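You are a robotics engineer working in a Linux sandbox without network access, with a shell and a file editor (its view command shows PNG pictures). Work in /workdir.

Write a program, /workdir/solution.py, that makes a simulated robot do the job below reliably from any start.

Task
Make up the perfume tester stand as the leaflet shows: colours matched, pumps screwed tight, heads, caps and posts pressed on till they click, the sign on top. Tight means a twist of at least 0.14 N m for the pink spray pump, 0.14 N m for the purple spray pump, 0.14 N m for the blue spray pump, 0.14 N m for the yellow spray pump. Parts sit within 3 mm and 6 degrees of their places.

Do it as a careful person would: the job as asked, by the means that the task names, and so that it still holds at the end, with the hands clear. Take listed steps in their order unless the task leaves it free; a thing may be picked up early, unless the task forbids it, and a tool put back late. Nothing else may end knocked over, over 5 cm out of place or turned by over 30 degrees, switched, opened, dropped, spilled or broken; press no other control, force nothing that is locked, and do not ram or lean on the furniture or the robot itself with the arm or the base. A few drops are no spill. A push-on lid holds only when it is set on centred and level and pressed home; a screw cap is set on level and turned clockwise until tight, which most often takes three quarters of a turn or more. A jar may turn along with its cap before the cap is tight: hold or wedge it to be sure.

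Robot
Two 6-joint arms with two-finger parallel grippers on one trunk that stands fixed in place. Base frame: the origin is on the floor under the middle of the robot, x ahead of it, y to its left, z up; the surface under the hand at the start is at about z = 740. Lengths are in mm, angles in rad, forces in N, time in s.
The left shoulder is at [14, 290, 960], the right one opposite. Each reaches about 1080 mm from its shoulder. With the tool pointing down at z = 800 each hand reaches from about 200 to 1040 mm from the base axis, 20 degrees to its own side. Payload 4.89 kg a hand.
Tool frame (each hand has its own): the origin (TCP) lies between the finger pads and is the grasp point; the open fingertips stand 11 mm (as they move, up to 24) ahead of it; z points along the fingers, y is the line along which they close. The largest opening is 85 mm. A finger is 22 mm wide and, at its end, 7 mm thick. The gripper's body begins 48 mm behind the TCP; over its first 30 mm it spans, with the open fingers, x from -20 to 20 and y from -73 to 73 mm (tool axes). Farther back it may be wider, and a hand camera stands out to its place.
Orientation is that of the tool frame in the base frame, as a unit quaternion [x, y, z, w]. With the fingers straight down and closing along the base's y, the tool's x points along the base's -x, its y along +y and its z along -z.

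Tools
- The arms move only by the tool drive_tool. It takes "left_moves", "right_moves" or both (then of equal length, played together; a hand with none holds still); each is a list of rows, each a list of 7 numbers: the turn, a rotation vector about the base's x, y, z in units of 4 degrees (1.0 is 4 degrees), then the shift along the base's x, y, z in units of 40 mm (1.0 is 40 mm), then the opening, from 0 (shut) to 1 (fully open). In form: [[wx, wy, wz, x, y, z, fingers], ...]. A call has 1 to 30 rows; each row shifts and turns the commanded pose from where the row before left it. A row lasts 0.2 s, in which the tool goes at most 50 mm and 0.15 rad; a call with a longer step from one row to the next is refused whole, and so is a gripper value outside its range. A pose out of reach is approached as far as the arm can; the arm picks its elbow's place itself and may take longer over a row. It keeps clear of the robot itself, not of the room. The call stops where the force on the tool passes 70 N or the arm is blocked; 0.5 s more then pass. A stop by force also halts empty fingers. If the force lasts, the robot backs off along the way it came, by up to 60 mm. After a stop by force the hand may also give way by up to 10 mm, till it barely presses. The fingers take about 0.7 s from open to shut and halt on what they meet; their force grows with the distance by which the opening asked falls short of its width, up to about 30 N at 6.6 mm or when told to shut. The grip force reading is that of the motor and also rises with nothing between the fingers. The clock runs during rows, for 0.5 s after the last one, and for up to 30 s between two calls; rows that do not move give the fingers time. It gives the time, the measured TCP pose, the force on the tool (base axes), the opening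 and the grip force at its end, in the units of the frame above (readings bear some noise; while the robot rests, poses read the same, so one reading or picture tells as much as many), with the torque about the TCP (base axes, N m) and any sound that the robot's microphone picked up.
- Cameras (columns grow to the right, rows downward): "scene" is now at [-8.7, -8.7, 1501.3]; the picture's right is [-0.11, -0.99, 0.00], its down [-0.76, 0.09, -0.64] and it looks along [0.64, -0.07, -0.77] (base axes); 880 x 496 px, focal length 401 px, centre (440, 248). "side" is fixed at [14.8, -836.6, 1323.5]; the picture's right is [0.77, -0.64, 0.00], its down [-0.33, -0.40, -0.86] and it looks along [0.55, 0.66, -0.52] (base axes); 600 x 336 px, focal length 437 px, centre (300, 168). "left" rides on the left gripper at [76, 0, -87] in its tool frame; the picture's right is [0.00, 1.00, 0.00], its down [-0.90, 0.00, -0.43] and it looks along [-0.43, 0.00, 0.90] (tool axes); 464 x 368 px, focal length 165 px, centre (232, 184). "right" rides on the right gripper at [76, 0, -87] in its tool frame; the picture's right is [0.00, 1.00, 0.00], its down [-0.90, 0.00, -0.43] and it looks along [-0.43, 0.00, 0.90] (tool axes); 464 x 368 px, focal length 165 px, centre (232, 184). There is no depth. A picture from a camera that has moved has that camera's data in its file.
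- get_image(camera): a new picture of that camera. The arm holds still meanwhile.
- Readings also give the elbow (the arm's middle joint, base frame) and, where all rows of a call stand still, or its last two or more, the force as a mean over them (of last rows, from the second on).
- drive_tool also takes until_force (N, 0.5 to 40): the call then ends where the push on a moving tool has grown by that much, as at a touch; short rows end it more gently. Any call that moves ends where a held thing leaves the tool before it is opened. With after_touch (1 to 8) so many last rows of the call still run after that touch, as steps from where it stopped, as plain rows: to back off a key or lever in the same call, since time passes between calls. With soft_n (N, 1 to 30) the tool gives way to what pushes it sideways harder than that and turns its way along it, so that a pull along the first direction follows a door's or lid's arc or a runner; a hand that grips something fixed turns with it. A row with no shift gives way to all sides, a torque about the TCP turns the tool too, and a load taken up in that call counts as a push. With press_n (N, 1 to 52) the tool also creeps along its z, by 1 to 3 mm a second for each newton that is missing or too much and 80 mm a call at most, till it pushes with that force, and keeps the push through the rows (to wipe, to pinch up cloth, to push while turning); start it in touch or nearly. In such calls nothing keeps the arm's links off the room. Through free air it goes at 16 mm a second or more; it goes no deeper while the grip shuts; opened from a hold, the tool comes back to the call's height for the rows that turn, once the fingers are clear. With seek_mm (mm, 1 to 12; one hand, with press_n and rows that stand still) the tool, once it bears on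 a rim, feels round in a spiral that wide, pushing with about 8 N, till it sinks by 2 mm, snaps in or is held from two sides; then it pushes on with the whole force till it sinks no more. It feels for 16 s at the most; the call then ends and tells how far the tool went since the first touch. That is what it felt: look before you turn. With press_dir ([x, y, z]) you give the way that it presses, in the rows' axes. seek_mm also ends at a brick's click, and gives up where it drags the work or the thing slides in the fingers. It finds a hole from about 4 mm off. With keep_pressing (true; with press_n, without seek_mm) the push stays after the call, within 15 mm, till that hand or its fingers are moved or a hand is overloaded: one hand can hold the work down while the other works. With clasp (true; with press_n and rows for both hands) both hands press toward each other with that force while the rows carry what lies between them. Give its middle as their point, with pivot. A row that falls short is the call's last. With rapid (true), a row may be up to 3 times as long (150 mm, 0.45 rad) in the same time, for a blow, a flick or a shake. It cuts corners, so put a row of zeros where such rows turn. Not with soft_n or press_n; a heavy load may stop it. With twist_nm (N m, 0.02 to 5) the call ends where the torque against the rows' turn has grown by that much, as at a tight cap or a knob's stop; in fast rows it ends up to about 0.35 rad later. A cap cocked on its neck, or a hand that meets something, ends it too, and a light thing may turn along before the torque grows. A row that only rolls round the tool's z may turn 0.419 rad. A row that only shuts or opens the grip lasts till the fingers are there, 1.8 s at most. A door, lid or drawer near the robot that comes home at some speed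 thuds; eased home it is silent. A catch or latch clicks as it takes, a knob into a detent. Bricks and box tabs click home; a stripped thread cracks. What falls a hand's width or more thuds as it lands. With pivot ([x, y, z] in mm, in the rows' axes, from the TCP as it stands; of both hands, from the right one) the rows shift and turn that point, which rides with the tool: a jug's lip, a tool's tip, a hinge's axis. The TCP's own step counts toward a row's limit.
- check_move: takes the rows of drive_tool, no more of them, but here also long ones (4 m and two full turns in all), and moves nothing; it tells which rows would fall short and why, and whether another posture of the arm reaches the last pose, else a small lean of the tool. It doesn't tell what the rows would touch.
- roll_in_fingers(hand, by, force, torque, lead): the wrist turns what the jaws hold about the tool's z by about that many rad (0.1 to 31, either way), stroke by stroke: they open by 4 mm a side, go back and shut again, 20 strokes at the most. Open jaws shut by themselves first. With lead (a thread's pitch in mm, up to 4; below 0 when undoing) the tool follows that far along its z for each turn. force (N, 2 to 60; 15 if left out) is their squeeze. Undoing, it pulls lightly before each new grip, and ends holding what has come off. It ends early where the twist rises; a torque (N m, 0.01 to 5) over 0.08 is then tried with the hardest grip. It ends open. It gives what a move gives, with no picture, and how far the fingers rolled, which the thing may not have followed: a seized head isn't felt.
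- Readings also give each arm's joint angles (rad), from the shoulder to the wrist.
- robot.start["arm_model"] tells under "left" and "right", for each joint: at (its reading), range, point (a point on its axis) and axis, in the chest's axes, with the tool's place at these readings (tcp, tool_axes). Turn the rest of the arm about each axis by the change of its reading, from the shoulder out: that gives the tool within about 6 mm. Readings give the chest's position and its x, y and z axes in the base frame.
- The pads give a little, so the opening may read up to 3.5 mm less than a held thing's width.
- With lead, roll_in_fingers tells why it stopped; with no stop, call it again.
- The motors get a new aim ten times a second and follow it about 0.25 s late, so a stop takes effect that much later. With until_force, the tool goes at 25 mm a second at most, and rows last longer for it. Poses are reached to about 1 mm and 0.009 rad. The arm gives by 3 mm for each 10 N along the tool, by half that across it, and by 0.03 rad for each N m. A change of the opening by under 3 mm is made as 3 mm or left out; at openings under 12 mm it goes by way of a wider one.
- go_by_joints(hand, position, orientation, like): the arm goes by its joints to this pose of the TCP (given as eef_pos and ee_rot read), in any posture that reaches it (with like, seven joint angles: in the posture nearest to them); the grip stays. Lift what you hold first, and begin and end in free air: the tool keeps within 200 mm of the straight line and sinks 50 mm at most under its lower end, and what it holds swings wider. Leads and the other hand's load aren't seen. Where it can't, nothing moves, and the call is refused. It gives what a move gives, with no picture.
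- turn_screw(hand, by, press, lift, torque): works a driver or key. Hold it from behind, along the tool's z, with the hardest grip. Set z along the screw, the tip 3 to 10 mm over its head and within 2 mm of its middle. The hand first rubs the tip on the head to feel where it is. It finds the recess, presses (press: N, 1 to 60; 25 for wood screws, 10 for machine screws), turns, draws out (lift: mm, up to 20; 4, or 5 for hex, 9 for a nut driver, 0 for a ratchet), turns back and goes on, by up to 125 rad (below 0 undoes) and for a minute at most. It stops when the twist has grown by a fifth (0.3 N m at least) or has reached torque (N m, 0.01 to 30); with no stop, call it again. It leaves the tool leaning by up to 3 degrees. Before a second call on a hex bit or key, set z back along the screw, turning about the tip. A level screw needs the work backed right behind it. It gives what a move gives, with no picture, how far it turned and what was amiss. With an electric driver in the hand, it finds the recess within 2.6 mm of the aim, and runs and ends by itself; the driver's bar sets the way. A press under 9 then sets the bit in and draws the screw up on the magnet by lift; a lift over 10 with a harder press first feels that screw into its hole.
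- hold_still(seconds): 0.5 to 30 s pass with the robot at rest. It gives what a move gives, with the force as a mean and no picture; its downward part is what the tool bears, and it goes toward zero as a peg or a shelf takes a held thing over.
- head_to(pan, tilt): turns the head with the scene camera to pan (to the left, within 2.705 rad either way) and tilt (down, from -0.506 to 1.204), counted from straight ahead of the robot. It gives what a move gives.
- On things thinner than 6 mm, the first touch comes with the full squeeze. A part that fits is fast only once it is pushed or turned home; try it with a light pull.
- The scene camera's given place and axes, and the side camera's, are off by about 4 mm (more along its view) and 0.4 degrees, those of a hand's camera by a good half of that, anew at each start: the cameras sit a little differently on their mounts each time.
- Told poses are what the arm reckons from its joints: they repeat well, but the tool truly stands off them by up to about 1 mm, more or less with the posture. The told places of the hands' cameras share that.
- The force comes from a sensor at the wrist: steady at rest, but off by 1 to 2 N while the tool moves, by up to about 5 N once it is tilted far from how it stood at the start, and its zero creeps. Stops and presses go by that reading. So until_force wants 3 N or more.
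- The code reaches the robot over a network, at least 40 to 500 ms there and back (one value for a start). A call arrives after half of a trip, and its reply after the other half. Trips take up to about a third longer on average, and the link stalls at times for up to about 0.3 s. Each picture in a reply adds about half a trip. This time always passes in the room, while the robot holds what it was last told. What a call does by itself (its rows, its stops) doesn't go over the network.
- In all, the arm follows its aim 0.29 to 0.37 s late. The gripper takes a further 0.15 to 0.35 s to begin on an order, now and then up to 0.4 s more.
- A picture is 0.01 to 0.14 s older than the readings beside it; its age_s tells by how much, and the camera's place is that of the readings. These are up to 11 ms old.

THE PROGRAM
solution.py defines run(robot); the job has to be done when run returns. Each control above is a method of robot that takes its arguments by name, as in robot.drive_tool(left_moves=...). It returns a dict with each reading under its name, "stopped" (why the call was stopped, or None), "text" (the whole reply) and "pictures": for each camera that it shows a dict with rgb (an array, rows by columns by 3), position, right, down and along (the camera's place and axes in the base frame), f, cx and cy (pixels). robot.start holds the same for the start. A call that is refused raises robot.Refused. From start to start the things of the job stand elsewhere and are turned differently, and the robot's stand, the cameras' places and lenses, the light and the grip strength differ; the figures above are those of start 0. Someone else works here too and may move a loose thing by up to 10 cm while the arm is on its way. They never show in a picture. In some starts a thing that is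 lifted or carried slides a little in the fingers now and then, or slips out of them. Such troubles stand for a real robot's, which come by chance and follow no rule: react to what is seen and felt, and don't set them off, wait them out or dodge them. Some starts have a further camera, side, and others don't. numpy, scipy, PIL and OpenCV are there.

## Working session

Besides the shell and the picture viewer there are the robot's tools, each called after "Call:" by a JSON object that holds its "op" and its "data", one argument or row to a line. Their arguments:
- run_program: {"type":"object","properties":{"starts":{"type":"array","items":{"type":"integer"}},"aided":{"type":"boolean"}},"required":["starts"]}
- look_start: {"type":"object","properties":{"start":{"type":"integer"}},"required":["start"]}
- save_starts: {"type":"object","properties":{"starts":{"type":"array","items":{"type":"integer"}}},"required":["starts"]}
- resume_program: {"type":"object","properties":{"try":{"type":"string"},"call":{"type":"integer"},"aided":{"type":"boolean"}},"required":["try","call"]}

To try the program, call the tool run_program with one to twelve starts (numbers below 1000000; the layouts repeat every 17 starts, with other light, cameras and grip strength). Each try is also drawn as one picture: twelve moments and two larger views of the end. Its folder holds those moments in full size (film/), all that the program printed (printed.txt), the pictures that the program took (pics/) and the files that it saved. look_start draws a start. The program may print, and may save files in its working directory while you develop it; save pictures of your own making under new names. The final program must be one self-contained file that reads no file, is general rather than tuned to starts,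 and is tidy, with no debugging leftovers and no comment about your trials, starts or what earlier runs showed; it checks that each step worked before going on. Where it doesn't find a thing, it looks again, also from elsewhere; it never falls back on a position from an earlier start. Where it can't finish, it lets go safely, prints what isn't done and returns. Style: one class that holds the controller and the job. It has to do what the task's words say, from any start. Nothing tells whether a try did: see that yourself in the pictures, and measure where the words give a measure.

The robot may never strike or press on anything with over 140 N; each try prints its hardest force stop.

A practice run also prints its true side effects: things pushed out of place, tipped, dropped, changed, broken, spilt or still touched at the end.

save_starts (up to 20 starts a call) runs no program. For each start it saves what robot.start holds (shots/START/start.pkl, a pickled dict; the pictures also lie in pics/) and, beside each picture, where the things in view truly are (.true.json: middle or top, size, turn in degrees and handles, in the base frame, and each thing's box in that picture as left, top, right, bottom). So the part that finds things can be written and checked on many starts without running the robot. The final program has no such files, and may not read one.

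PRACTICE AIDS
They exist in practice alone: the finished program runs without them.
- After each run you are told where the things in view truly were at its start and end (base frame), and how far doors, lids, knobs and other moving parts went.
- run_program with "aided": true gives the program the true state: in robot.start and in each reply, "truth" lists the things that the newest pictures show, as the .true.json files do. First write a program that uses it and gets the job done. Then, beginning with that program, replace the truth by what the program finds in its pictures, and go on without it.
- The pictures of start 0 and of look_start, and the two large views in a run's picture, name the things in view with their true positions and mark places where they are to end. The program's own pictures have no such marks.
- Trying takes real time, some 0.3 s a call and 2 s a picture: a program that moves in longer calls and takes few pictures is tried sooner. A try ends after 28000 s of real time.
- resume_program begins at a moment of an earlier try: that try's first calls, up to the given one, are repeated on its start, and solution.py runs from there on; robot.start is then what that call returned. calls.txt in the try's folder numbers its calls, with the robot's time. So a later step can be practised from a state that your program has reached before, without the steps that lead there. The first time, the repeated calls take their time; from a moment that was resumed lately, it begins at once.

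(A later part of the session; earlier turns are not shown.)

```bash
cd /workdir && ls && wc -l src/*.py && cat build.py && cat src/a_geometry.py
```

```text
build.py
dev
lg.py
mont.py
pics
runs
shots
solution.py
src
st.py
start0
view
z.py
  297 src/a_geometry.py
  248 src/b_sight.py
  939 src/c_job.py
   91 src/d_dev.py
 1575 total
import sys
parts=[open('/workdir/src/a_geometry.py').read()]
for f in ('b_sight','c_job'): parts.append(open(f'/workdir/src/{f}.py').read().split('\n',1)[1])
if 'final' not in sys.argv:
    parts.append(open('/workdir/src/d_dev.py').read())
    for a in sys.argv[1:]: parts.append(open(a).read())
open('/workdir/solution.py','w').write('\n\n'.join(parts))
"""Makes up the perfume tester stand: bottles, pumps, heads, caps, posts and sign.

Things are found by matching solid models against the colours in several pictures and are then
measured by their edges from close by. Every grasp is chosen for reach and room, and every step is
checked by touch, sound and sight. Lengths are in mm; poses are 4x4 matrices in the base frame.
"""
import contextlib
import copy
import functools
import itertools
from types import SimpleNamespace as Record

import cv2
import numpy as np
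from numpy.linalg import inv, norm
from scipy.spatial import ConvexHull, cKDTree
from scipy.spatial.transform import Rotation

TABLE = 740.0
UP = np.array([0.0, 0.0, 1.0])
HANDS = {"left": 1, "right": -1}
COLOURS = ("pink", "purple", "blue", "yellow")


# ---------------------------------------------------------------- poses

def pose(place=(0, 0, 0), turn=(0, 0, 0)):
    """The pose, or stack of poses, with this place and rotation vector."""
    place, turn = np.broadcast_arrays(np.asarray(place, float), np.asarray(turn, float))
    out = np.zeros(place.shape[:-1] + (4, 4))
    out[..., :3, :3] = Rotation.from_rotvec(np.array(turn).reshape(-1, 3)).as_matrix().reshape(*place.shape, 3)
    out[..., :3, 3], out[..., 3, 3] = place, 1
    return out


def spun(angle):
    return pose(turn=np.multiply.outer(angle, UP))


def spins(count):
    return spun(np.arange(count) * 2 * np.pi / count)


def pitched(degrees):
    return pose(turn=(0, np.radians(degrees), 0))


def nudged(frame, shift=(0, 0, 0), turn=(0, 0, 0)):
    """The pose shifted, and turned about its own origin, both in base axes."""
    out = pose(turn=turn) @ frame
    out[..., :3, 3] = frame[..., :3, 3] + shift
    return out


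def at_height(frame, z):
    return nudged(frame, UP * (z - frame[2, 3]))


def drawn_back(tool, distance):
    return tool @ pose(np.multiply.outer(distance, -UP))


def step_between(start, end):
    return end[:3, 3] - start[:3, 3], Rotation.from_matrix(end[:3, :3] @ start[:3, :3].T).as_rotvec()


def placed(frame, points):
    return points @ np.swapaxes(frame[..., :3, :3], -1, -2) + frame[..., None, :3, 3]


def unit(vectors):
    return vectors / np.maximum(norm(vectors, axis=-1, keepdims=True), 1e-9)


def ramp(value, low, high):
    return np.clip((value - low) / (high - low), 0, 1)


DOWN = pitched(180)


# ---------------------------------------------------------------- solid models

def circle(count=32):
    angle = np.arange(count) * 2 * np.pi / count
    return np.c_[np.cos(angle), np.sin(angle)] * 1.003


def rectangle(half_x, half_y, corner=0):
    signs = np.array([[1, 1], [-1, 1], [-1, -1], [1, -1]], float)
    if not corner:
        return signs * (half_x, half_y)
    angle = (np.linspace(0, np.pi / 2, 5) + np.arange(4)[:, None] * np.pi / 2).ravel()
    return np.repeat(signs * (half_x - corner, half_y - corner), 5, 0) + corner * np.c_[np.cos(angle), np.sin(angle)]


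def solid(outline, levels, stuff=None, frame=np.eye(4)):
    """A convex body: the outline, scaled at each (height, scale). Its edges come in short bits."""
    rings = placed(frame, np.array([np.c_[outline * scale, np.full(len(outline), z)] for z, scale in levels]))
    after = np.roll(rings, -1, 1)
    sides = unit(np.cross(after[:-1] - rings[:-1], rings[1:] - rings[:-1]))
    lid = np.broadcast_to(frame[:3, 2], (1, len(outline), 3))
    faces = np.vstack([-lid, sides, lid])

    def rows(*parts):
        return np.vstack([part.reshape(-1, 3) for part in parts])

    start, run = rows(rings, rings[:-1]), rows(after - rings, rings[1:] - rings[:-1])
    count = np.ceil(norm(run, axis=1) / 2.5 + 0.1).astype(int)
    edge = np.repeat(np.arange(len(start)), count)
    along = (np.arange(len(edge)) - (np.cumsum(count) - count)[edge] + 0.5) / count[edge]
    bits = np.stack([start[edge] + along[:, None] * run[edge], (run / count[:, None])[edge],
                     rows(faces[:-1], np.roll(sides, 1, 1))[edge], rows(faces[1:], sides)[edge]], 1)
    normals = rows(sides, lid[:, 0], -lid[:, 0])
    offsets = (normals * rows(rings[:-1], rings[-1, 0], rings[0, 0])).sum(1)
    return Record(corners=rows(rings), edges=bits, normals=normals, offsets=offsets, stuff=stuff)


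def rod(radius, bottom, top, stuff=None, at=(0, 0)):
    return solid(circle() * radius, [(bottom, 1), (top, 1)], stuff, pose((*at, 0)))


def box(half_x, half_y, bottom, top, stuff=None, at=(0, 0)):
    return solid(rectangle(half_x, half_y), [(bottom, 1), (top, 1)], stuff, pose((*at, 0)))


def label(half_height, half_width, centre, stuff, angle):
    """A thin upright sheet that faces along x, spun about z by the angle."""
    frame = spun(angle) @ pose(centre) @ pitched(90)
    return solid(rectangle(half_height, half_width), [(0, 1), (0.2, 1)], stuff, frame)


def scatter(body, count):
    """Evenly spread points on a body, their normals and the body's area; count is a function of the area."""
    hull = ConvexHull(body.corners)
    a, b, c = body.corners[hull.simplices.T]
    areas = np.cumsum(norm(np.cross(b - a, c - a), axis=1)) / 2
    index = np.arange(int(count(areas[-1]))) + 0.5
    face = np.searchsorted(areas, index / len(index) * areas[-1])
    u, v = np.sqrt(index * 0.7548777 % 1)[:, None], (index * 0.5698403 % 1)[:, None]
    return (1 - u) * a[face] + u * ((1 - v) * b[face] + v * c[face]), hull.equations[face, :3], areas[-1]


def within(points, bodies, grow=0.0):
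    return np.any([(points @ body.normals.T < body.offsets + grow).all(1) for body in bodies], 0)


def bottom_of(shape, frames):
    return placed(frames, shape.corners)[..., 2].min(-1)


def model(*bodies):
    """A thing's shape: its bodies and edges, a skin of points, and fewer points that carry its colours."""
    skin = [scatter(body, lambda area: min(area / 10, 25 * area ** 0.45))[0] for body in bodies]
    samples = []
    for body in bodies:
        points, normals, area = scatter(body, lambda area: 10 + 0.8 * area ** 0.5)
        shown = ~within(points + 0.1 * normals, bodies) & bool(body.stuff)
        samples += [(point, normal * 8 * area ** 0.6 / len(points), body.stuff)
                    for point, normal in zip(points[shown], normals[shown])]
    edges, corners = np.vstack([body.edges for body in bodies]), np.vstack([body.corners for body in bodies])
    return Record(bodies=bodies, edges=edges, skin=np.vstack(skin + [edges[::2, 0]]),
                  corners=corners, middle=(corners.min(0) + corners.max(0))[None] / 2,
                  points=np.array([s[0] for s in samples]), facing=np.array([s[1] for s in samples]),
                  stuffs=np.array([s[2] for s in samples]))


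POCKETS = [(x, -24) for x in (-105, -35, 35, 105)]
TAGS = [(x, -55.5) for x, _ in POCKETS]
POST_HOLES = [(-120, 48), (120, 48)]
BLOCK_HOLES = [(-30, 0), (30, 0)]
RACK_HOLES = [(x, 0) for x in (-84, -28, 28, 84)]


def shape_of(kind, colour):
    if kind == "leaflet":
        return model(solid(rectangle(2, 211), [(0, 1), (315, 1)], "print", pitched(32)),
                     box(15, 250, -1.1, -1, "table", (-17, 0)),
                     *[box(60, 20, -1.1, -1, "table", (60, y)) for y in (-233, 233)])
    if kind == "stand":
        return model(box(145, 66, 0, 30, "wood"), *[box(18.75, 18.75, 29.9, 30.15, None, at) for at in POCKETS],
                     *[box(22.2, 6.7, 30, 30.4, "tag", at) for at in TAGS],
                     *[rod(5.2, 29.9, 30.15, None, at) for at in POST_HOLES])
    if kind == "rack":
        return model(box(110, 20, 0, 64, "pale"))
    if kind == "block":
        return model(box(55, 18, 0, 25, "pale"))
    if kind == "sign":
        return model(box(135, 9, 0, 50, "wood"), *[rod(4.5, 49.9, 50.15, None, (x, 0)) for x, _ in POST_HOLES],
                     *[label(21, 105, (9, 0, 25), "purple", angle) for angle in (np.pi / 2, -np.pi / 2)])
    if kind == "post":
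        return model(rod(4.6, -19.5, 0, "yellow"), rod(6.7, 0, 115.2, "yellow"), rod(3.7, 115.2, 138.6, "yellow"))
    if kind == "bottle":
        levels = [(0, 0.83), (0.9, 0.95), (3, 1), (69, 1), (71.1, 0.95), (72, 0.83)]
        return model(solid(rectangle(18, 18, 4.3), levels, "white"), rod(8.4, 72, 85, "white"), rod(6.1, 84.9, 85.15),
                     *[label(19.7, 13.7, (18, 0, 46), colour, k * np.pi / 2) for k in range(4)])
    if kind == "pump":
        return model(solid(circle(), [(-55.7, 0.7), (-54, 2.15), (0, 2.15)], "white"), rod(14.55, 0, 18.6, colour),
                     rod(10.6, 18.6, 24.5), rod(3, 24.5, 33.6))
    radius, height, bore = {"head": (7.65, 16.1, 3.3), "cap": (13.5, 32, 11.2)}[kind]
    return model(solid(circle(), [(0, radius), (height - 0.7, radius), (height, radius - 0.7)], colour),
                 rod(bore, -0.15, 0.1))


def fingertip(opening):
    """How far the fingertips stand ahead of the TCP."""
    return min(24, np.sqrt(57.15 ** 2 - (opening / 2 - 4.9) ** 2) - 32)


@functools.cache
def gripper(opening):
    """The hand's shape in the tool frame, with a skin that is finest near the fingertips."""
    half, tip = opening / 2, fingertip(opening)
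    bodies = [box(31, 40, -100, -62), rod(40, -200, -90), box(14, 22, -124, -82, None, (-42, 0)),
              box(36, 24, -126, -83, None, (66, 0))]
    knee = -60 - half * 0.5
    links = [(11, [(half, tip - 38), (half + 7, tip - 38), (half + 7, tip), (half, tip)]),
             (8, [(half + 7, tip - 42), (half + 19, tip - 42), (half + 13, tip - 8), (half + 7, tip - 4)]),
             (14, [(half + 7, tip - 40), (half + 32, tip - 43), (half + 34, tip - 52),
                   (70, knee), (70, knee - 12), (30, -92)]),
             (20, [(half + 1, tip - 40), (half + 14, tip - 40), (half + 15, tip - 50), (22, -84), (6, -84), (6, -74)])]
    for side, (width, outline) in itertools.product((0, np.pi), links):
        bodies.append(solid(np.array(outline)[ConvexHull(outline).vertices], [(-width, 1), (width, 1)], None,
                            pose(turn=side * UP) @ pose(turn=np.full(3, 2 * np.pi / 27 ** 0.5))))
    shape = model(*bodies)
    cell = np.where(shape.skin[:, 2:] > -20, 4, 11)
    shape.skin = shape.skin[np.unique(np.c_[shape.skin // cell, cell], axis=0, return_index=True)[1]]
    return shape


GRIPS = {  # the stretch of the axis that the pads may take, the width there, the tool's best lean from it, a cost
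    "bottle": [(42, 69, 36, 0, 0)],
    "pump": [(1, 18.6, 29.4, -45, 0), (-39, -14, 4.3, -90, 8), (-55, -40, 4.3, -90, 12)],
    "head": [(0, 16, 15.8, 0, 0)], "cap": [(8, 32, 27.4, 0, 0)],
    "post": [(116, 138, 7.9, 0, 0), (73, 115, 14, 0, 3)], "sign": [(21, 50, 18, 0, 0)]}
ENDS = {  # the length of what may be held by its two ends, and how far the fingertips then reach past its axis
    "pump": (24.5, -5), "head": (16.1, 4), "cap": (32, 9)}


@functools.cache
def holds_for(kind):
    """Ways to hold a kind of part, the best first. The pads are to take much of it, and well off their edges.

    Some serve only to move it: with them a finger would foul the seat, or the camera wouldn't see it.
    """
    holds, skin, aside = {}, shape_of(kind, None).skin, -28 * (kind == "sign")
    for (low, high, width, best, extra), lean, bite in itertools.product(
            GRIPS[kind], range(-165, 181, 15), range(12, -4, -3)):
        line, tip = np.linspace((aside, 0, low), (aside, 0, high), 61), fingertip(width)
        tools = pose(line) @ pitched(180 + lean) @ pose(UP * (bite - tip))
        x, _, z = placed(inv(tools), line).T
        cover = np.clip(np.minimum(11 - abs(x), tip - z), 0, 8).mean(0) * (high - low) * (bite > 3 or low >= 0)
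        lowest, highest = np.sort(placed(tools, np.array([[-11, 0, tip], [11, 0, tip]]))[..., 2]).T
        for penalty, fits in ((0, lowest >= low + 3), (4, lowest >= low - 4), (6, highest <= high - 2)):
            index = (cover * fits).argmax()
            tool, taken = tools[index], cover[index] * fits[index]
            if taken > 12 and not within(placed(inv(tool), skin), gripper(width + 8).bodies, 2.5).any():
                cost = extra + penalty + abs(lean - best) / 15 + 3 * (15 < lean < 75) + 200 / taken
                hold = Record(tool=tool, width=width, cost=cost, seats=low >= 0 and penalty < 6 and -90 <= lean <= 45)
                holds.setdefault((width, lean, bite * bool(lean % 180), (lowest[index] - low) // 3), hold)
    if kind in ENDS:
        width, bite = ENDS[kind]
        for side, shift in itertools.product((1, -1), (0, 7, -7)):
            tool = pose((fingertip(width) - bite, shift, width / 2)) @ pitched(-90) @ spun(side * np.pi / 2)
            holds[side, shift] = Record(tool=tool, width=width, cost=14 + abs(shift) / 2, seats=False)
    return sorted(holds.values(), key=lambda hold: hold.cost)


# ---------------------------------------------------------------- arm

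def arm_chain(arm, angles):
    """Tool poses for rows of joint angles, and a point and the direction of each joint's axis."""
    frame, points, axes = arm.chest, [], []
    for point, axis, angle in zip(arm.points, arm.axes, (angles - arm.zero).T):
        frame = frame @ pose(point, np.outer(angle, axis))
        points.append(frame[:, :3, 3])
        axes.append(frame[:, :3, :3] @ axis)
        frame = frame @ pose(-point)
    return frame @ arm.tool, np.stack(points, 1), np.stack(axes, 1)


def arm_angles(arm, tools):
    """Joint angles for tool poses, in the posture of the start, and whether they keep off the limits."""
    angles = np.tile(arm.zero, (len(tools), 1))
    for _ in range(40):
        now, points, axes = arm_chain(arm, angles)
        error = np.c_[(tools - now)[:, :3, 3] / 300, (tools - now)[:, :3, 2]]
        slope = np.dstack([np.cross(axes, now[:, None, :3, 3] - points) / 300, np.cross(axes, now[:, None, :3, 2])])
        step = np.linalg.solve(slope @ slope.transpose(0, 2, 1) + 1e-3 * np.eye(6), slope @ error[..., None])[..., 0]
        angles = np.clip(angles + step / np.maximum(abs(step).max(1, keepdims=True) / 0.4, 1), *arm.limits.T)
        if abs(step).max() < 1e-5:
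            break
    roll = np.arctan2((np.cross(now[:, :3, 0], tools[:, :3, 0]) * axes[:, 5]).sum(1),
                      (now[:, :3, 0] * tools[:, :3, 0]).sum(1))
    angles[:, 5] = (angles[:, 5] + roll + np.pi) % (2 * np.pi) - np.pi
    spare = np.minimum(angles - arm.limits[:, 0], arm.limits[:, 1] - angles)
    return angles, (norm(error, axis=1) < 3e-3) & (spare > (0.1, 0.1, 0.3, 0.1, 0.1, 0.1)).all(1)
```

```bash
cd /workdir && sed -n 1,420p src/c_job.py
```

```text
from b_sight import *
# ---------------------------------------------------------------- the job

SEATING = {  # in the leaflet's order: heights over the seat at the last look, on the rim, surely inside and at rest;
    # the spacing of tries on the rim; the force to feel with and the most that a click may take
    "bottle": Record(gap=48, rim=22, inside=11, rest=0, spacing=2, feel=10, push=0),
    "pump": Record(gap=80, rim=13, inside=11.8, rest=10.5, spacing=1.2, feel=4, push=0),
    "head": Record(gap=45, rim=10, inside=7.8, rest=5.5, spacing=1.2, feel=4, push=30),
    "cap": Record(gap=45, rim=6, inside=3.8, rest=1.5, spacing=1.2, feel=4, push=32),
    "post": Record(gap=42, rim=19.5, inside=15, rest=2, spacing=1.2, feel=5, push=45),
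    "sign": Record(gap=45, rim=24, inside=12, rest=0, spacing=1.2, feel=6, push=0)}
RESTS = {"bottle": (0, 90), "pump": (90, 86.5), "head": (0, 90, 180), "cap": (0, 90, 180), "post": (90,)}
SYMMETRY = {"bottle": 4, "sign": 2}
LARGE = ("stand", "rack", "block", "sign")
FLAT = (2.5, 2.5, 0, 0, 0, 0.05)
TAPS = np.array(sorted(((x + y % 2 / 2, y * 0.866, 0) for x in range(-4, 5) for y in range(-2, 3)),
                       key=lambda shift: np.hypot(0.8 * shift[0], shift[1]))[:21])
TWIST = 0.2  # N m, well over what counts as tight
APPROACH = 45
DROP = 6  # the most by which a part may be let go over the table
MARGIN = 25  # from other things while crossing the table
CARRY = 15  # a row's length with a load
CLEAR = 0.43  # the share of a thing's edges that has to be seen where its model has them
TRIES = 12


def cheapest(costs, rows, columns):
    row, column = np.unravel_index(costs.argmin(), costs.shape)
    return rows[row], columns[column]


class Job:
    def __init__(self, robot):
        self.robot, self.reading = robot, robot.start
        self.chance = np.random.default_rng(0)
        self.hands = [self.new_hand(name) for name in HANDS]
        self.greys, self.daring, self.clicked = {}, 0, False
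        kinds = [(kind, None) for kind in ("leaflet", *LARGE, "post", "post")]
        kinds += itertools.product(("bottle", "pump", "cap", "head"), COLOURS)
        self.things = [Record(name=f"{colour or 'the'} {kind}", kind=kind, colour=colour, shape=shape_of(kind, colour),
                              frame=None, known=False, upset=False, mounted=False, pressed=False, fast=False,
                              done=False, tries=0) for kind, colour in kinds]
        self.stand, self.pockets, self.border = self.thing("stand"), {}, None

    def new_hand(self, name):
        start, joints = self.robot.start, self.robot.start["arm_model"][name]
        real = norm(joints["axis"], axis=1) > 0.5
        points, axes, zero, limits = (np.array(joints[key])[real] for key in ("point", "axis", "at", "range"))
        chest, tool = pose(start["chest position"]), pose(joints["tcp"])
        chest[:3, :3], tool[:3, :3] = np.transpose(start["chest axes"]), np.transpose(joints["tool_axes"])
        arm = Record(chest=chest, tool=tool, points=points, axes=unit(axes), zero=zero, limits=limits)
        hand = Record(name=name, side=HANDS[name], arm=arm, sag=0.0, twist=np.eye(4), opening=85, parked=False,
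                      held=None, load=None, origin=None, grip=0, goes=0, middles=[0.0])
        hand.aim = self.tool(hand)
        hand.camera = inv(hand.aim) @ view_of(start["pictures"][name]).told
        return hand

    def all_of(self, kind):
        return [thing for thing in self.things if thing.kind == kind]

    def thing(self, kind, colour=None):
        return next(thing for thing in self.all_of(kind) if thing.colour == colour)

    def around(self, without=()):
        """The things whose places are known, less some."""
        return [thing for thing in self.things if thing.known and all(thing is not other for other in without)]

    def neighbours(self, part, reach):
        """The loose parts that come within reach of a part, the nearest first."""
        tree = cKDTree(placed(part.frame, part.shape.skin))
        gaps = [(tree.query(placed(thing.frame, thing.shape.skin))[0].min(), thing)
                for thing in self.around([part]) if thing.kind in SEATING and not thing.mounted]
        return [thing for gap, thing in sorted(gaps, key=lambda one: one[0]) if gap < reach]

    def column(self, part):
        """A part, and those of its colour that are on the stand."""
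        return [part] + [one for one in self.things if one.mounted and part.colour and one.colour == part.colour]

    def holder(self, part):
        return next((hand for hand in self.hands if hand.held is part), None)

    def seat_of(self, part):
        """The pose in which a part is to end."""
        if part.kind == "post":
            return self.stand.frame @ pose((*POST_HOLES[part is self.all_of("post")[0]], 30))
        if part.kind == "sign":
            return self.stand.frame @ pose((0, POST_HOLES[0][1], 145.3))
        height = {"bottle": 8, "pump": 80, "head": 108, "cap": 98.7}[part.kind]
        return self.stand.frame @ pose((*self.pockets[part.colour], height))

    def put(self, thing, frame):
        """Notes a thing's pose. What is mounted moves with the stand."""
        if thing is self.stand:
            for part in self.things:
                if part.mounted:
                    part.frame = frame @ inv(thing.frame) @ part.frame
        thing.frame, thing.known = frame, True

    def lose(self, part):
        part.known = part.mounted = part.pressed = part.fast = part.done = False
        part.upset = True

    # ------------------------------------------------------------ moving

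    def tool(self, hand):
        turn = Rotation.from_quat(self.reading[hand.name + "_ee_rot"]).as_rotvec()
        return pose(self.reading[hand.name + "_eef_pos"] + UP * hand.sag, turn)

    def width(self, hand):
        return self.reading[hand.name + "_gripper_width"]

    def drive(self, hand, *targets, pace=45, rest=0, **options):
        """Moves through poses in straight lines. Tells whether a touch, if one was asked for, ended the move.

        Rows count from the commanded pose, which can't be read. So hand.aim keeps its account, and is drawn
        toward the readings after moves that are long enough for the arm to have followed them closely.
        """
        rows, step = [], np.zeros(3)
        for target in targets:
            step, turn = step_between(hand.aim, target)
            count = int(np.ceil(max(norm(step) / pace, norm(turn) / 0.14, 1e-3)))
            rows += [np.r_[np.degrees(turn) / 4 / count, step / 40 / count, hand.opening / 85].tolist()] * count
            hand.aim = target
        rows += [[0.0] * 6 + [hand.opening / 85]] * rest
        for first in range(0, len(rows), 30):
            self.reading = self.robot.drive_tool(**{hand.name + "_moves": rows[first:first + 30]}, **options)
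            self.clicked |= "snap" in self.reading["text"] or "click" in self.reading["text"]
            if "out of reach" in self.reading["text"]:
                raise RuntimeError("the arm doesn't get there")
            if stopped := self.reading["stopped"]:
                break
        shift, turn = step_between(hand.aim, self.tool(hand))
        if stopped and "as was asked" not in stopped:
            raise RuntimeError(stopped)
        if stopped:
            hand.aim = nudged(hand.aim, unit(step) * (shift @ unit(step)))
        elif norm(step) > 3.5:
            hand.aim = nudged(hand.aim, shift / 2, turn / 2)
        return bool(stopped)

    def set_fingers(self, hand, opening):
        hand.opening = min(opening, 85)
        self.drive(hand, rest=2)

    def cloud(self, without=()):
        skins = [placed(thing.frame, thing.shape.skin) for thing in self.around(without)]
        return cKDTree(np.vstack([np.zeros((1, 3))] + skins), balanced_tree=False)

    def room(self, tools, skin, without=()):
        """For each tool pose, the least gap from points that ride with it to the things around, up to 30 mm.

        Some slack is taken off for the points far behind the TCP, which stray more.
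        """
        gaps = self.cloud(without).query(placed(tools, skin), distance_upper_bound=38)[0]
        return np.minimum((gaps + 0.04 * np.minimum(skin[:, 2], 0)).min(1), 30)

    def skyline(self, points):
        """The height of what stands near each of some points. A thing that is lost may stand anywhere."""
        def cells(places):
            return tuple(np.moveaxis(np.clip(places[..., :2] / 5 + (0, 200), 0, 399).astype(int), -1, 0))

        lost = [thing.shape for thing in self.things[1:] if not (thing.known or self.holder(thing))]
        tops = np.full((400, 400), TABLE + max((np.ptp(shape.corners[:, 2]) for shape in lost), default=0))
        cloud = self.cloud().data
        np.maximum.at(tops, cells(cloud), cloud[:, 2])
        return cv2.dilate(tops, cv2.getStructuringElement(cv2.MORPH_ELLIPSE, (MARGIN // 5 * 2 + 1,) * 2))[cells(points)]

    def inland(self, points):
        """How far points lie within the part of the table on which the things were found."""
        return -(points[..., :2] @ self.border[:, :2].T + self.border[:, 2]).max(-1)

    def skin_of(self, hand):
        """Points on a hand and on what it holds, in the tool frame."""
        skins = [gripper(round(opening)).skin for opening in (self.width(hand), hand.opening)]
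        return np.vstack([skins[0], placed(hand.load, hand.held.shape.skin[::4]) if hand.held else skins[1]])

    def strain(self, hand, tools, without=()):
        """For each pose, how awkward it is for the arm: infinite out of reach or if the wrist would hit something."""
        angles, reached = arm_angles(hand.arm, tools)
        joints = arm_chain(hand.arm, angles)[1]
        wrist = np.stack([drawn_back(tools, 242)[:, :3, 3], joints[:, 4], joints[:, 3],
                          0.75 * joints[:, 3] + 0.25 * joints[:, 2]], 1)
        gaps = np.minimum(self.cloud(without).query(wrist, distance_upper_bound=100)[0], wrist[..., 2] - TABLE).min(1)
        ahead, own_side = np.hstack([wrist, tools[:, None, :3, 3]]).T[:2] * [[[1]], [[hand.side]]]
        free = ((np.hypot(ahead, own_side) > 195) & (np.hypot(ahead - 60, own_side + 420) > 400)
                & (-380 < own_side) & (own_side < 800))
        cost = (3 * ramp(gaps, 100, 72) + 2 * ramp(abs(angles[:, 5]), 1.8, 3) + 2 * ramp(angles[:, 2], 0.9, 0.3)
                + 4 * ramp(abs(angles[:, 4] - np.pi / 2), 0.8, 1.5) + 2 * ramp(own_side[-1], 0, -400))
        return np.where(reached & (gaps > 72) & free.all(0), cost, np.inf)

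    def travel(self, hand, target):
        """Goes to a pose with the other hand out of the way."""
        for other in self.hands:
            if other is not hand and not other.parked:
                self.park(other)
        self.cross(hand, target)

    def cross(self, hand, target):
        """Goes over all things to a pose, turning the way that the joints do. A load is carried gently."""
        hand.parked, ends, pace = False, np.array([hand.aim, target]), CARRY if hand.held else 45
        angles = arm_angles(hand.arm, ends)[0]
        turns = arm_chain(hand.arm, np.linspace(*angles, 21))[0]
        sweep = 20 * max(norm(step_between(*pair)[1]) for pair in zip(turns, turns[1:]))
        count = 2 + int(max(norm(step_between(*ends)[0]) / (pace - 1), sweep / 0.135))
        line = arm_chain(hand.arm, np.linspace(*angles, count))[0]
        line[:, :3, 3] = np.linspace(*ends[:, :3, 3], count)
        way = hand.held and self.low_way(hand, line) or self.high_way(hand, line)
        self.drive(hand, *way, target, pace=pace, rest=1)
        if norm(step_between(self.tool(hand), target)[0]) > 2:
            hand.aim = self.tool(hand)
            self.drive(hand, target, rest=1)

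    def high_way(self, hand, line):
        """A line of poses raised over all things, and drawn in where the arm would be stretched straight."""
        floor = TABLE + (100 if all(post.known or self.holder(post) for post in self.all_of("post")) else 200)
        way, skin = line.copy(), self.skin_of(hand)
        for height in np.arange(floor, 1200, 20):
            way[:, :3, 3] = np.maximum(line[:, :3, 3], (-np.inf, -np.inf, height))
            for _ in range(8):
                if not (stretched := arm_angles(hand.arm, way)[0][:, 2] < 0.2).any():
                    break
                way[stretched, 0, 3] -= 10
            if placed(way, skin)[..., 2].min() > floor and self.room(way, skin).min() > MARGIN:
                break
        return list(way)

    def low_way(self, hand, line):
        """A line of poses, bent and raised so that the load keeps low and off the table's edges; or None.

        What falls from high up bounces and rolls far.
        """
        share, steps = np.linspace(0, 1, len(line))[:, None], np.arange(len(line))
        bends = np.array(list(itertools.product(*[range(-120, 121, 40)] * 2, [0])))
        ways = nudged(np.tile(line, (len(bends), 1, 1, 1)), bends[:, None] * 4 * share * (1 - share))
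        points = placed(ways, self.skin_of(hand)[::2])
        least = ways[..., 2, 3] + (self.skyline(points) + MARGIN - points[..., 2]).max(2)
        least[:, [0, -1]] = np.maximum(least[:, [0, -1]], line[[0, -1], 2, 3])
        ways[..., 2, 3] = (least[:, None] - 1.5 * CARRY * np.maximum(abs(steps - steps[:, None]) - 1, 0)).max(2)
        track = placed(ways @ hand.load, hand.held.shape.middle)[:, :, 0]
        risk = (track[..., 2] - TABLE) * (1 + ramp(self.inland(track), 60, -60) * 4)
        costs = (risk[:, 1:] * (norm(np.diff(track, axis=1), axis=2) + 5)).sum(1)
        return next((list(way) for way in ways[np.argsort(costs)[:12]]
                     if np.isfinite(self.strain(hand, way)).all()), None)

    def park(self, hand):
        self.cross(hand, nudged(DOWN, (330, 600 * hand.side, 1080), UP * 0.5 * hand.side))
        hand.parked = True

    # ------------------------------------------------------------ seeing

    def look(self, hand=None):
        """A picture from a hand's camera or, without a hand, from the head's."""
        name = hand.name if hand else "scene"
        view = view_of(self.robot.get_image(camera=name)["pictures"][name])
        view.hand = hand
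        wipe(view)
        if hand:
            self.align(view)
            view.tool = nudged(view.told @ inv(hand.camera), UP * hand.sag)
            draw(view, gripper(round(self.width(hand))), view.tool)
            view.hand_depth = view.depth
            if hand.held:
                hand.held.frame = view.tool @ hand.load
        grey, greys = table_colour(view), self.greys.setdefault(name, [])
        if grey is not None:
            greys.append(grey)
        sort_colours(view, np.median(greys, 0) if greys else np.full(3, 90.0))
        return view

    def align(self, view):
        if view.hand:
            view.frame = nudged(view.told @ view.hand.twist, UP * view.hand.sag)

    def compose(self, views, without=()):
        """Enters all known and held things in the views, less some."""
        held = [hand.held for hand in self.hands if hand.held and all(hand.held is not other for other in without)]
        for view in views:
            wipe(view)
            for thing in self.around(without) + held:
                draw(view, thing.shape, thing.frame)

    def rests(self, thing, upset):
        """The ways in which a thing may rest on the table. Unless it was upset, only the first is expected."""
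        frames = np.array([pitched(angle) for angle in RESTS.get(thing.kind, [0])[:None if upset else 1]])
        return nudged(frames, np.outer(TABLE - bottom_of(thing.shape, frames), UP))

    def upheld(self, thing, frames):
        """The poses, those over the stand raised on to its top."""
        if not (thing.upset and self.stand.known):
            return frames
        middles = placed(inv(self.stand.frame) @ frames, thing.shape.middle)[:, 0]
        levels = TABLE + 30 * (abs(middles[:, :2]) < (145, 66)).all(1)
        return nudged(frames, np.outer(levels - bottom_of(thing.shape, frames), UP))

    def berths(self, thing):
        """The poses that a thing would have in the holes of its holder."""
        kind, holes, top = {"pump": ("rack", RACK_HOLES, 64), "post": ("block", BLOCK_HOLES, 25.5)}.get(
            thing.kind, (None, None, None))
        if kind and self.thing(kind).known:
            return self.thing(kind).frame @ pose([(*hole, top) for hole in holes])
        return []

    def search(self, thing, views, reach=np.inf):
        """The pose of a thing that fits the views' colours best, within reach of its last place, and its match."""
        rests = self.rests(thing, thing.upset)
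        if thing.upset:
            rests = np.vstack([rests, nudged(rests, UP * 30)])
        frames = guesses_for(views, thing.shape, rests, self.chance)
        allowed = (abs(frames[:, :2, 3] - (700, 0)) < (420, 750)).all(1)
        if thing.kind == "leaflet":
            allowed &= frames[:, 0, 0] > 0.9
        if thing.frame is not None:
            allowed &= norm(frames[:, :2, 3] - thing.frame[:2, 3], axis=1) < reach
        match, stride = matcher(views, thing.shape), np.ptp(thing.shape.corners, axis=0).max() / 12 + 2
        found = [(None, -1)]
        if allowed.any():
            found.append(climb(match, thing.shape, frames[allowed][:1500], self.chance, stride))
        if len(berths := self.berths(thing)):
            frame, score = climb(match, thing.shape, berths, self.chance, 2)
            found.append((frame, score + 0.1))
        return max(found, key=lambda one: one[1])

    def spot(self, things, views, reach=np.inf):
        """Finds things that look alike. Each order is tried, as the first one found takes its pixels from the rest."""
        trials = []
        for order in itertools.permutations(things):
            trial, copies = [], [copy.copy(view) for view in views]
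            for view in copies:
                view.depth, view.spent = view.depth.copy(), copy.deepcopy(view.spent)
            for thing in order:
                frame, score = self.search(thing, copies, reach)
                if score > 0.12:
                    trial.append((thing, frame, score))
                    for view in copies:
                        draw(view, thing.shape, frame)
            trials.append(trial)
        for thing, frame, _ in max(trials, key=lambda trial: sum(score for *_, score in trial)):
            self.put(thing, frame)
            if thing.kind in LARGE:
                self.measure(thing, [view for view in views if view.hand], (4, 4, 0, 0, 0, 0.05))
            for view in views:
                draw(view, thing.shape, thing.frame)

    def spot_missing(self, views, reach=np.inf):
        """Searches the views for the things whose places aren't known, but for those that may have fallen over."""
        self.compose(views)
        for thing in self.things[1:]:
            if not (thing.known or thing.upset or self.holder(thing)):
                twins = [self.thing("cap", thing.colour)] if thing.kind == "pump" else []
                self.spot([thing] + [twin for twin in twins if not (twin.known or twin.upset or self.holder(twin))],
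                          [view for view in views if view.hand or thing.kind in LARGE], reach)

    def measure(self, thing, views, spread):
        """Corrects a thing's pose by its edges in views composed without it. Gives the share of edge confirmed."""
        change, support = fit_body(views, [thing], spread, pose(thing.frame[:3, 3]))
        if support > 0.35:
            self.put(thing, change @ thing.frame)
        return support

    def best_fit(self, part, views, starts, pivot=None):
        """Fits a part by its edges in views composed without it. Each start is a pose, its spread and a bonus.

        Gives the best pose, with the share of edge confirmed and the match of the colours there.
        """
        match, fits = matcher(views, part.shape), []
        for frame, spread, bonus in starts:
            change, support = fit_body(views, [Record(shape=part.shape, frame=frame)], spread,
                                       pose(placed(frame, part.shape.middle)[0]) if pivot is None else pivot)
            colour = match((change @ frame)[None])[0][0]
            merit = bonus + support + 0.3 * colour
            fits.append(Record(frame=change @ frame, support=support, colour=colour, merit=merit))
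        return max(fits, key=lambda fit: fit.merit)

    def refresh(self, views, reach):
        """Notes which loose things have left their places, as far as the views show, and looks for them in reach."""
        self.compose(views)
        for thing in self.around([self.thing("leaflet")]):
            (score,), (share,) = matcher(views, thing.shape, drawn=True)(thing.frame[None])
            if share > 0.45 and score < -0.6 and not thing.mounted:
                thing.known = False
        self.spot_missing(views, reach)

    def sweep(self, hand, stations):
        """Pictures from the stations or from a little above them, as far as the hand gets there."""
        views, hand.opening = [], 0 if hand.held else 85
        for tool in stations:
            tools = pose(np.outer(np.arange(6) * 25, UP)) @ tool
            usable = np.isfinite(self.strain(hand, tools)) & (self.room(tools, self.skin_of(hand)) > 25)
            if usable.any():
                self.travel(hand, tools[usable][0])
                views.append(self.look(hand))
        return views

    def survey(self, shift=(0, 0, 0)):
        """Pictures of the whole table."""
        views = []
        for hand, lanes in zip(self.hands, ((400, 80), (-560, -250))):
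            places = [(x, lanes[0], 990) for x in (500, 680, 860)] + [(x, lanes[1], 990) for x in (860, 680, 500)]
            views += self.sweep(hand, pose(np.add(places, shift)) @ DOWN)
        return views

    def circle_round(self, place, z):
        """Pictures of a place from all sides."""
        centre = np.clip(place[:2], (400, -680), (920, 600))
        stations = pose((*centre, z)) @ spun(np.radians([-135, -45, 45, 135])) @ pose((-90, 0, 0)) @ DOWN
        return self.sweep(self.hands[int(place[1] < -50)], stations)

    def calibrate(self, hand):
        """Finds how the camera truly sits on the hand, and the hand's error in height, from views of the stand."""
        stand, (x, y) = self.stand, self.stand.frame[:2, 3]
        bearing = np.arctan2(y - 420 * hand.side, x - 60) + 0.2 * hand.side
        sides = (-135, 0, 20), (-45, 0, 20), (-45, 35, 80), (45, 35, 80), (45, 0, 20), (135, 0, 20)
        views = self.sweep(hand, [pose((x, y, 950), UP * (bearing + np.radians(yaw))) @ pose((out, 0, 0))
                                  @ pitched(180 + lean) for yaw, lean, out in sides])
        self.compose(views, [stand])
        self.put(stand, climb(matcher(views, stand.shape), stand.shape, stand.frame[None], self.chance, 5)[0])

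        def scenes(numbers):
            frame = nudged(stand.frame, numbers[6:9], UP * numbers[9])
            return [(view, stand.shape, inv(view.frame @ pose(numbers[:3], numbers[3:6])) @ frame) for view in views]
```

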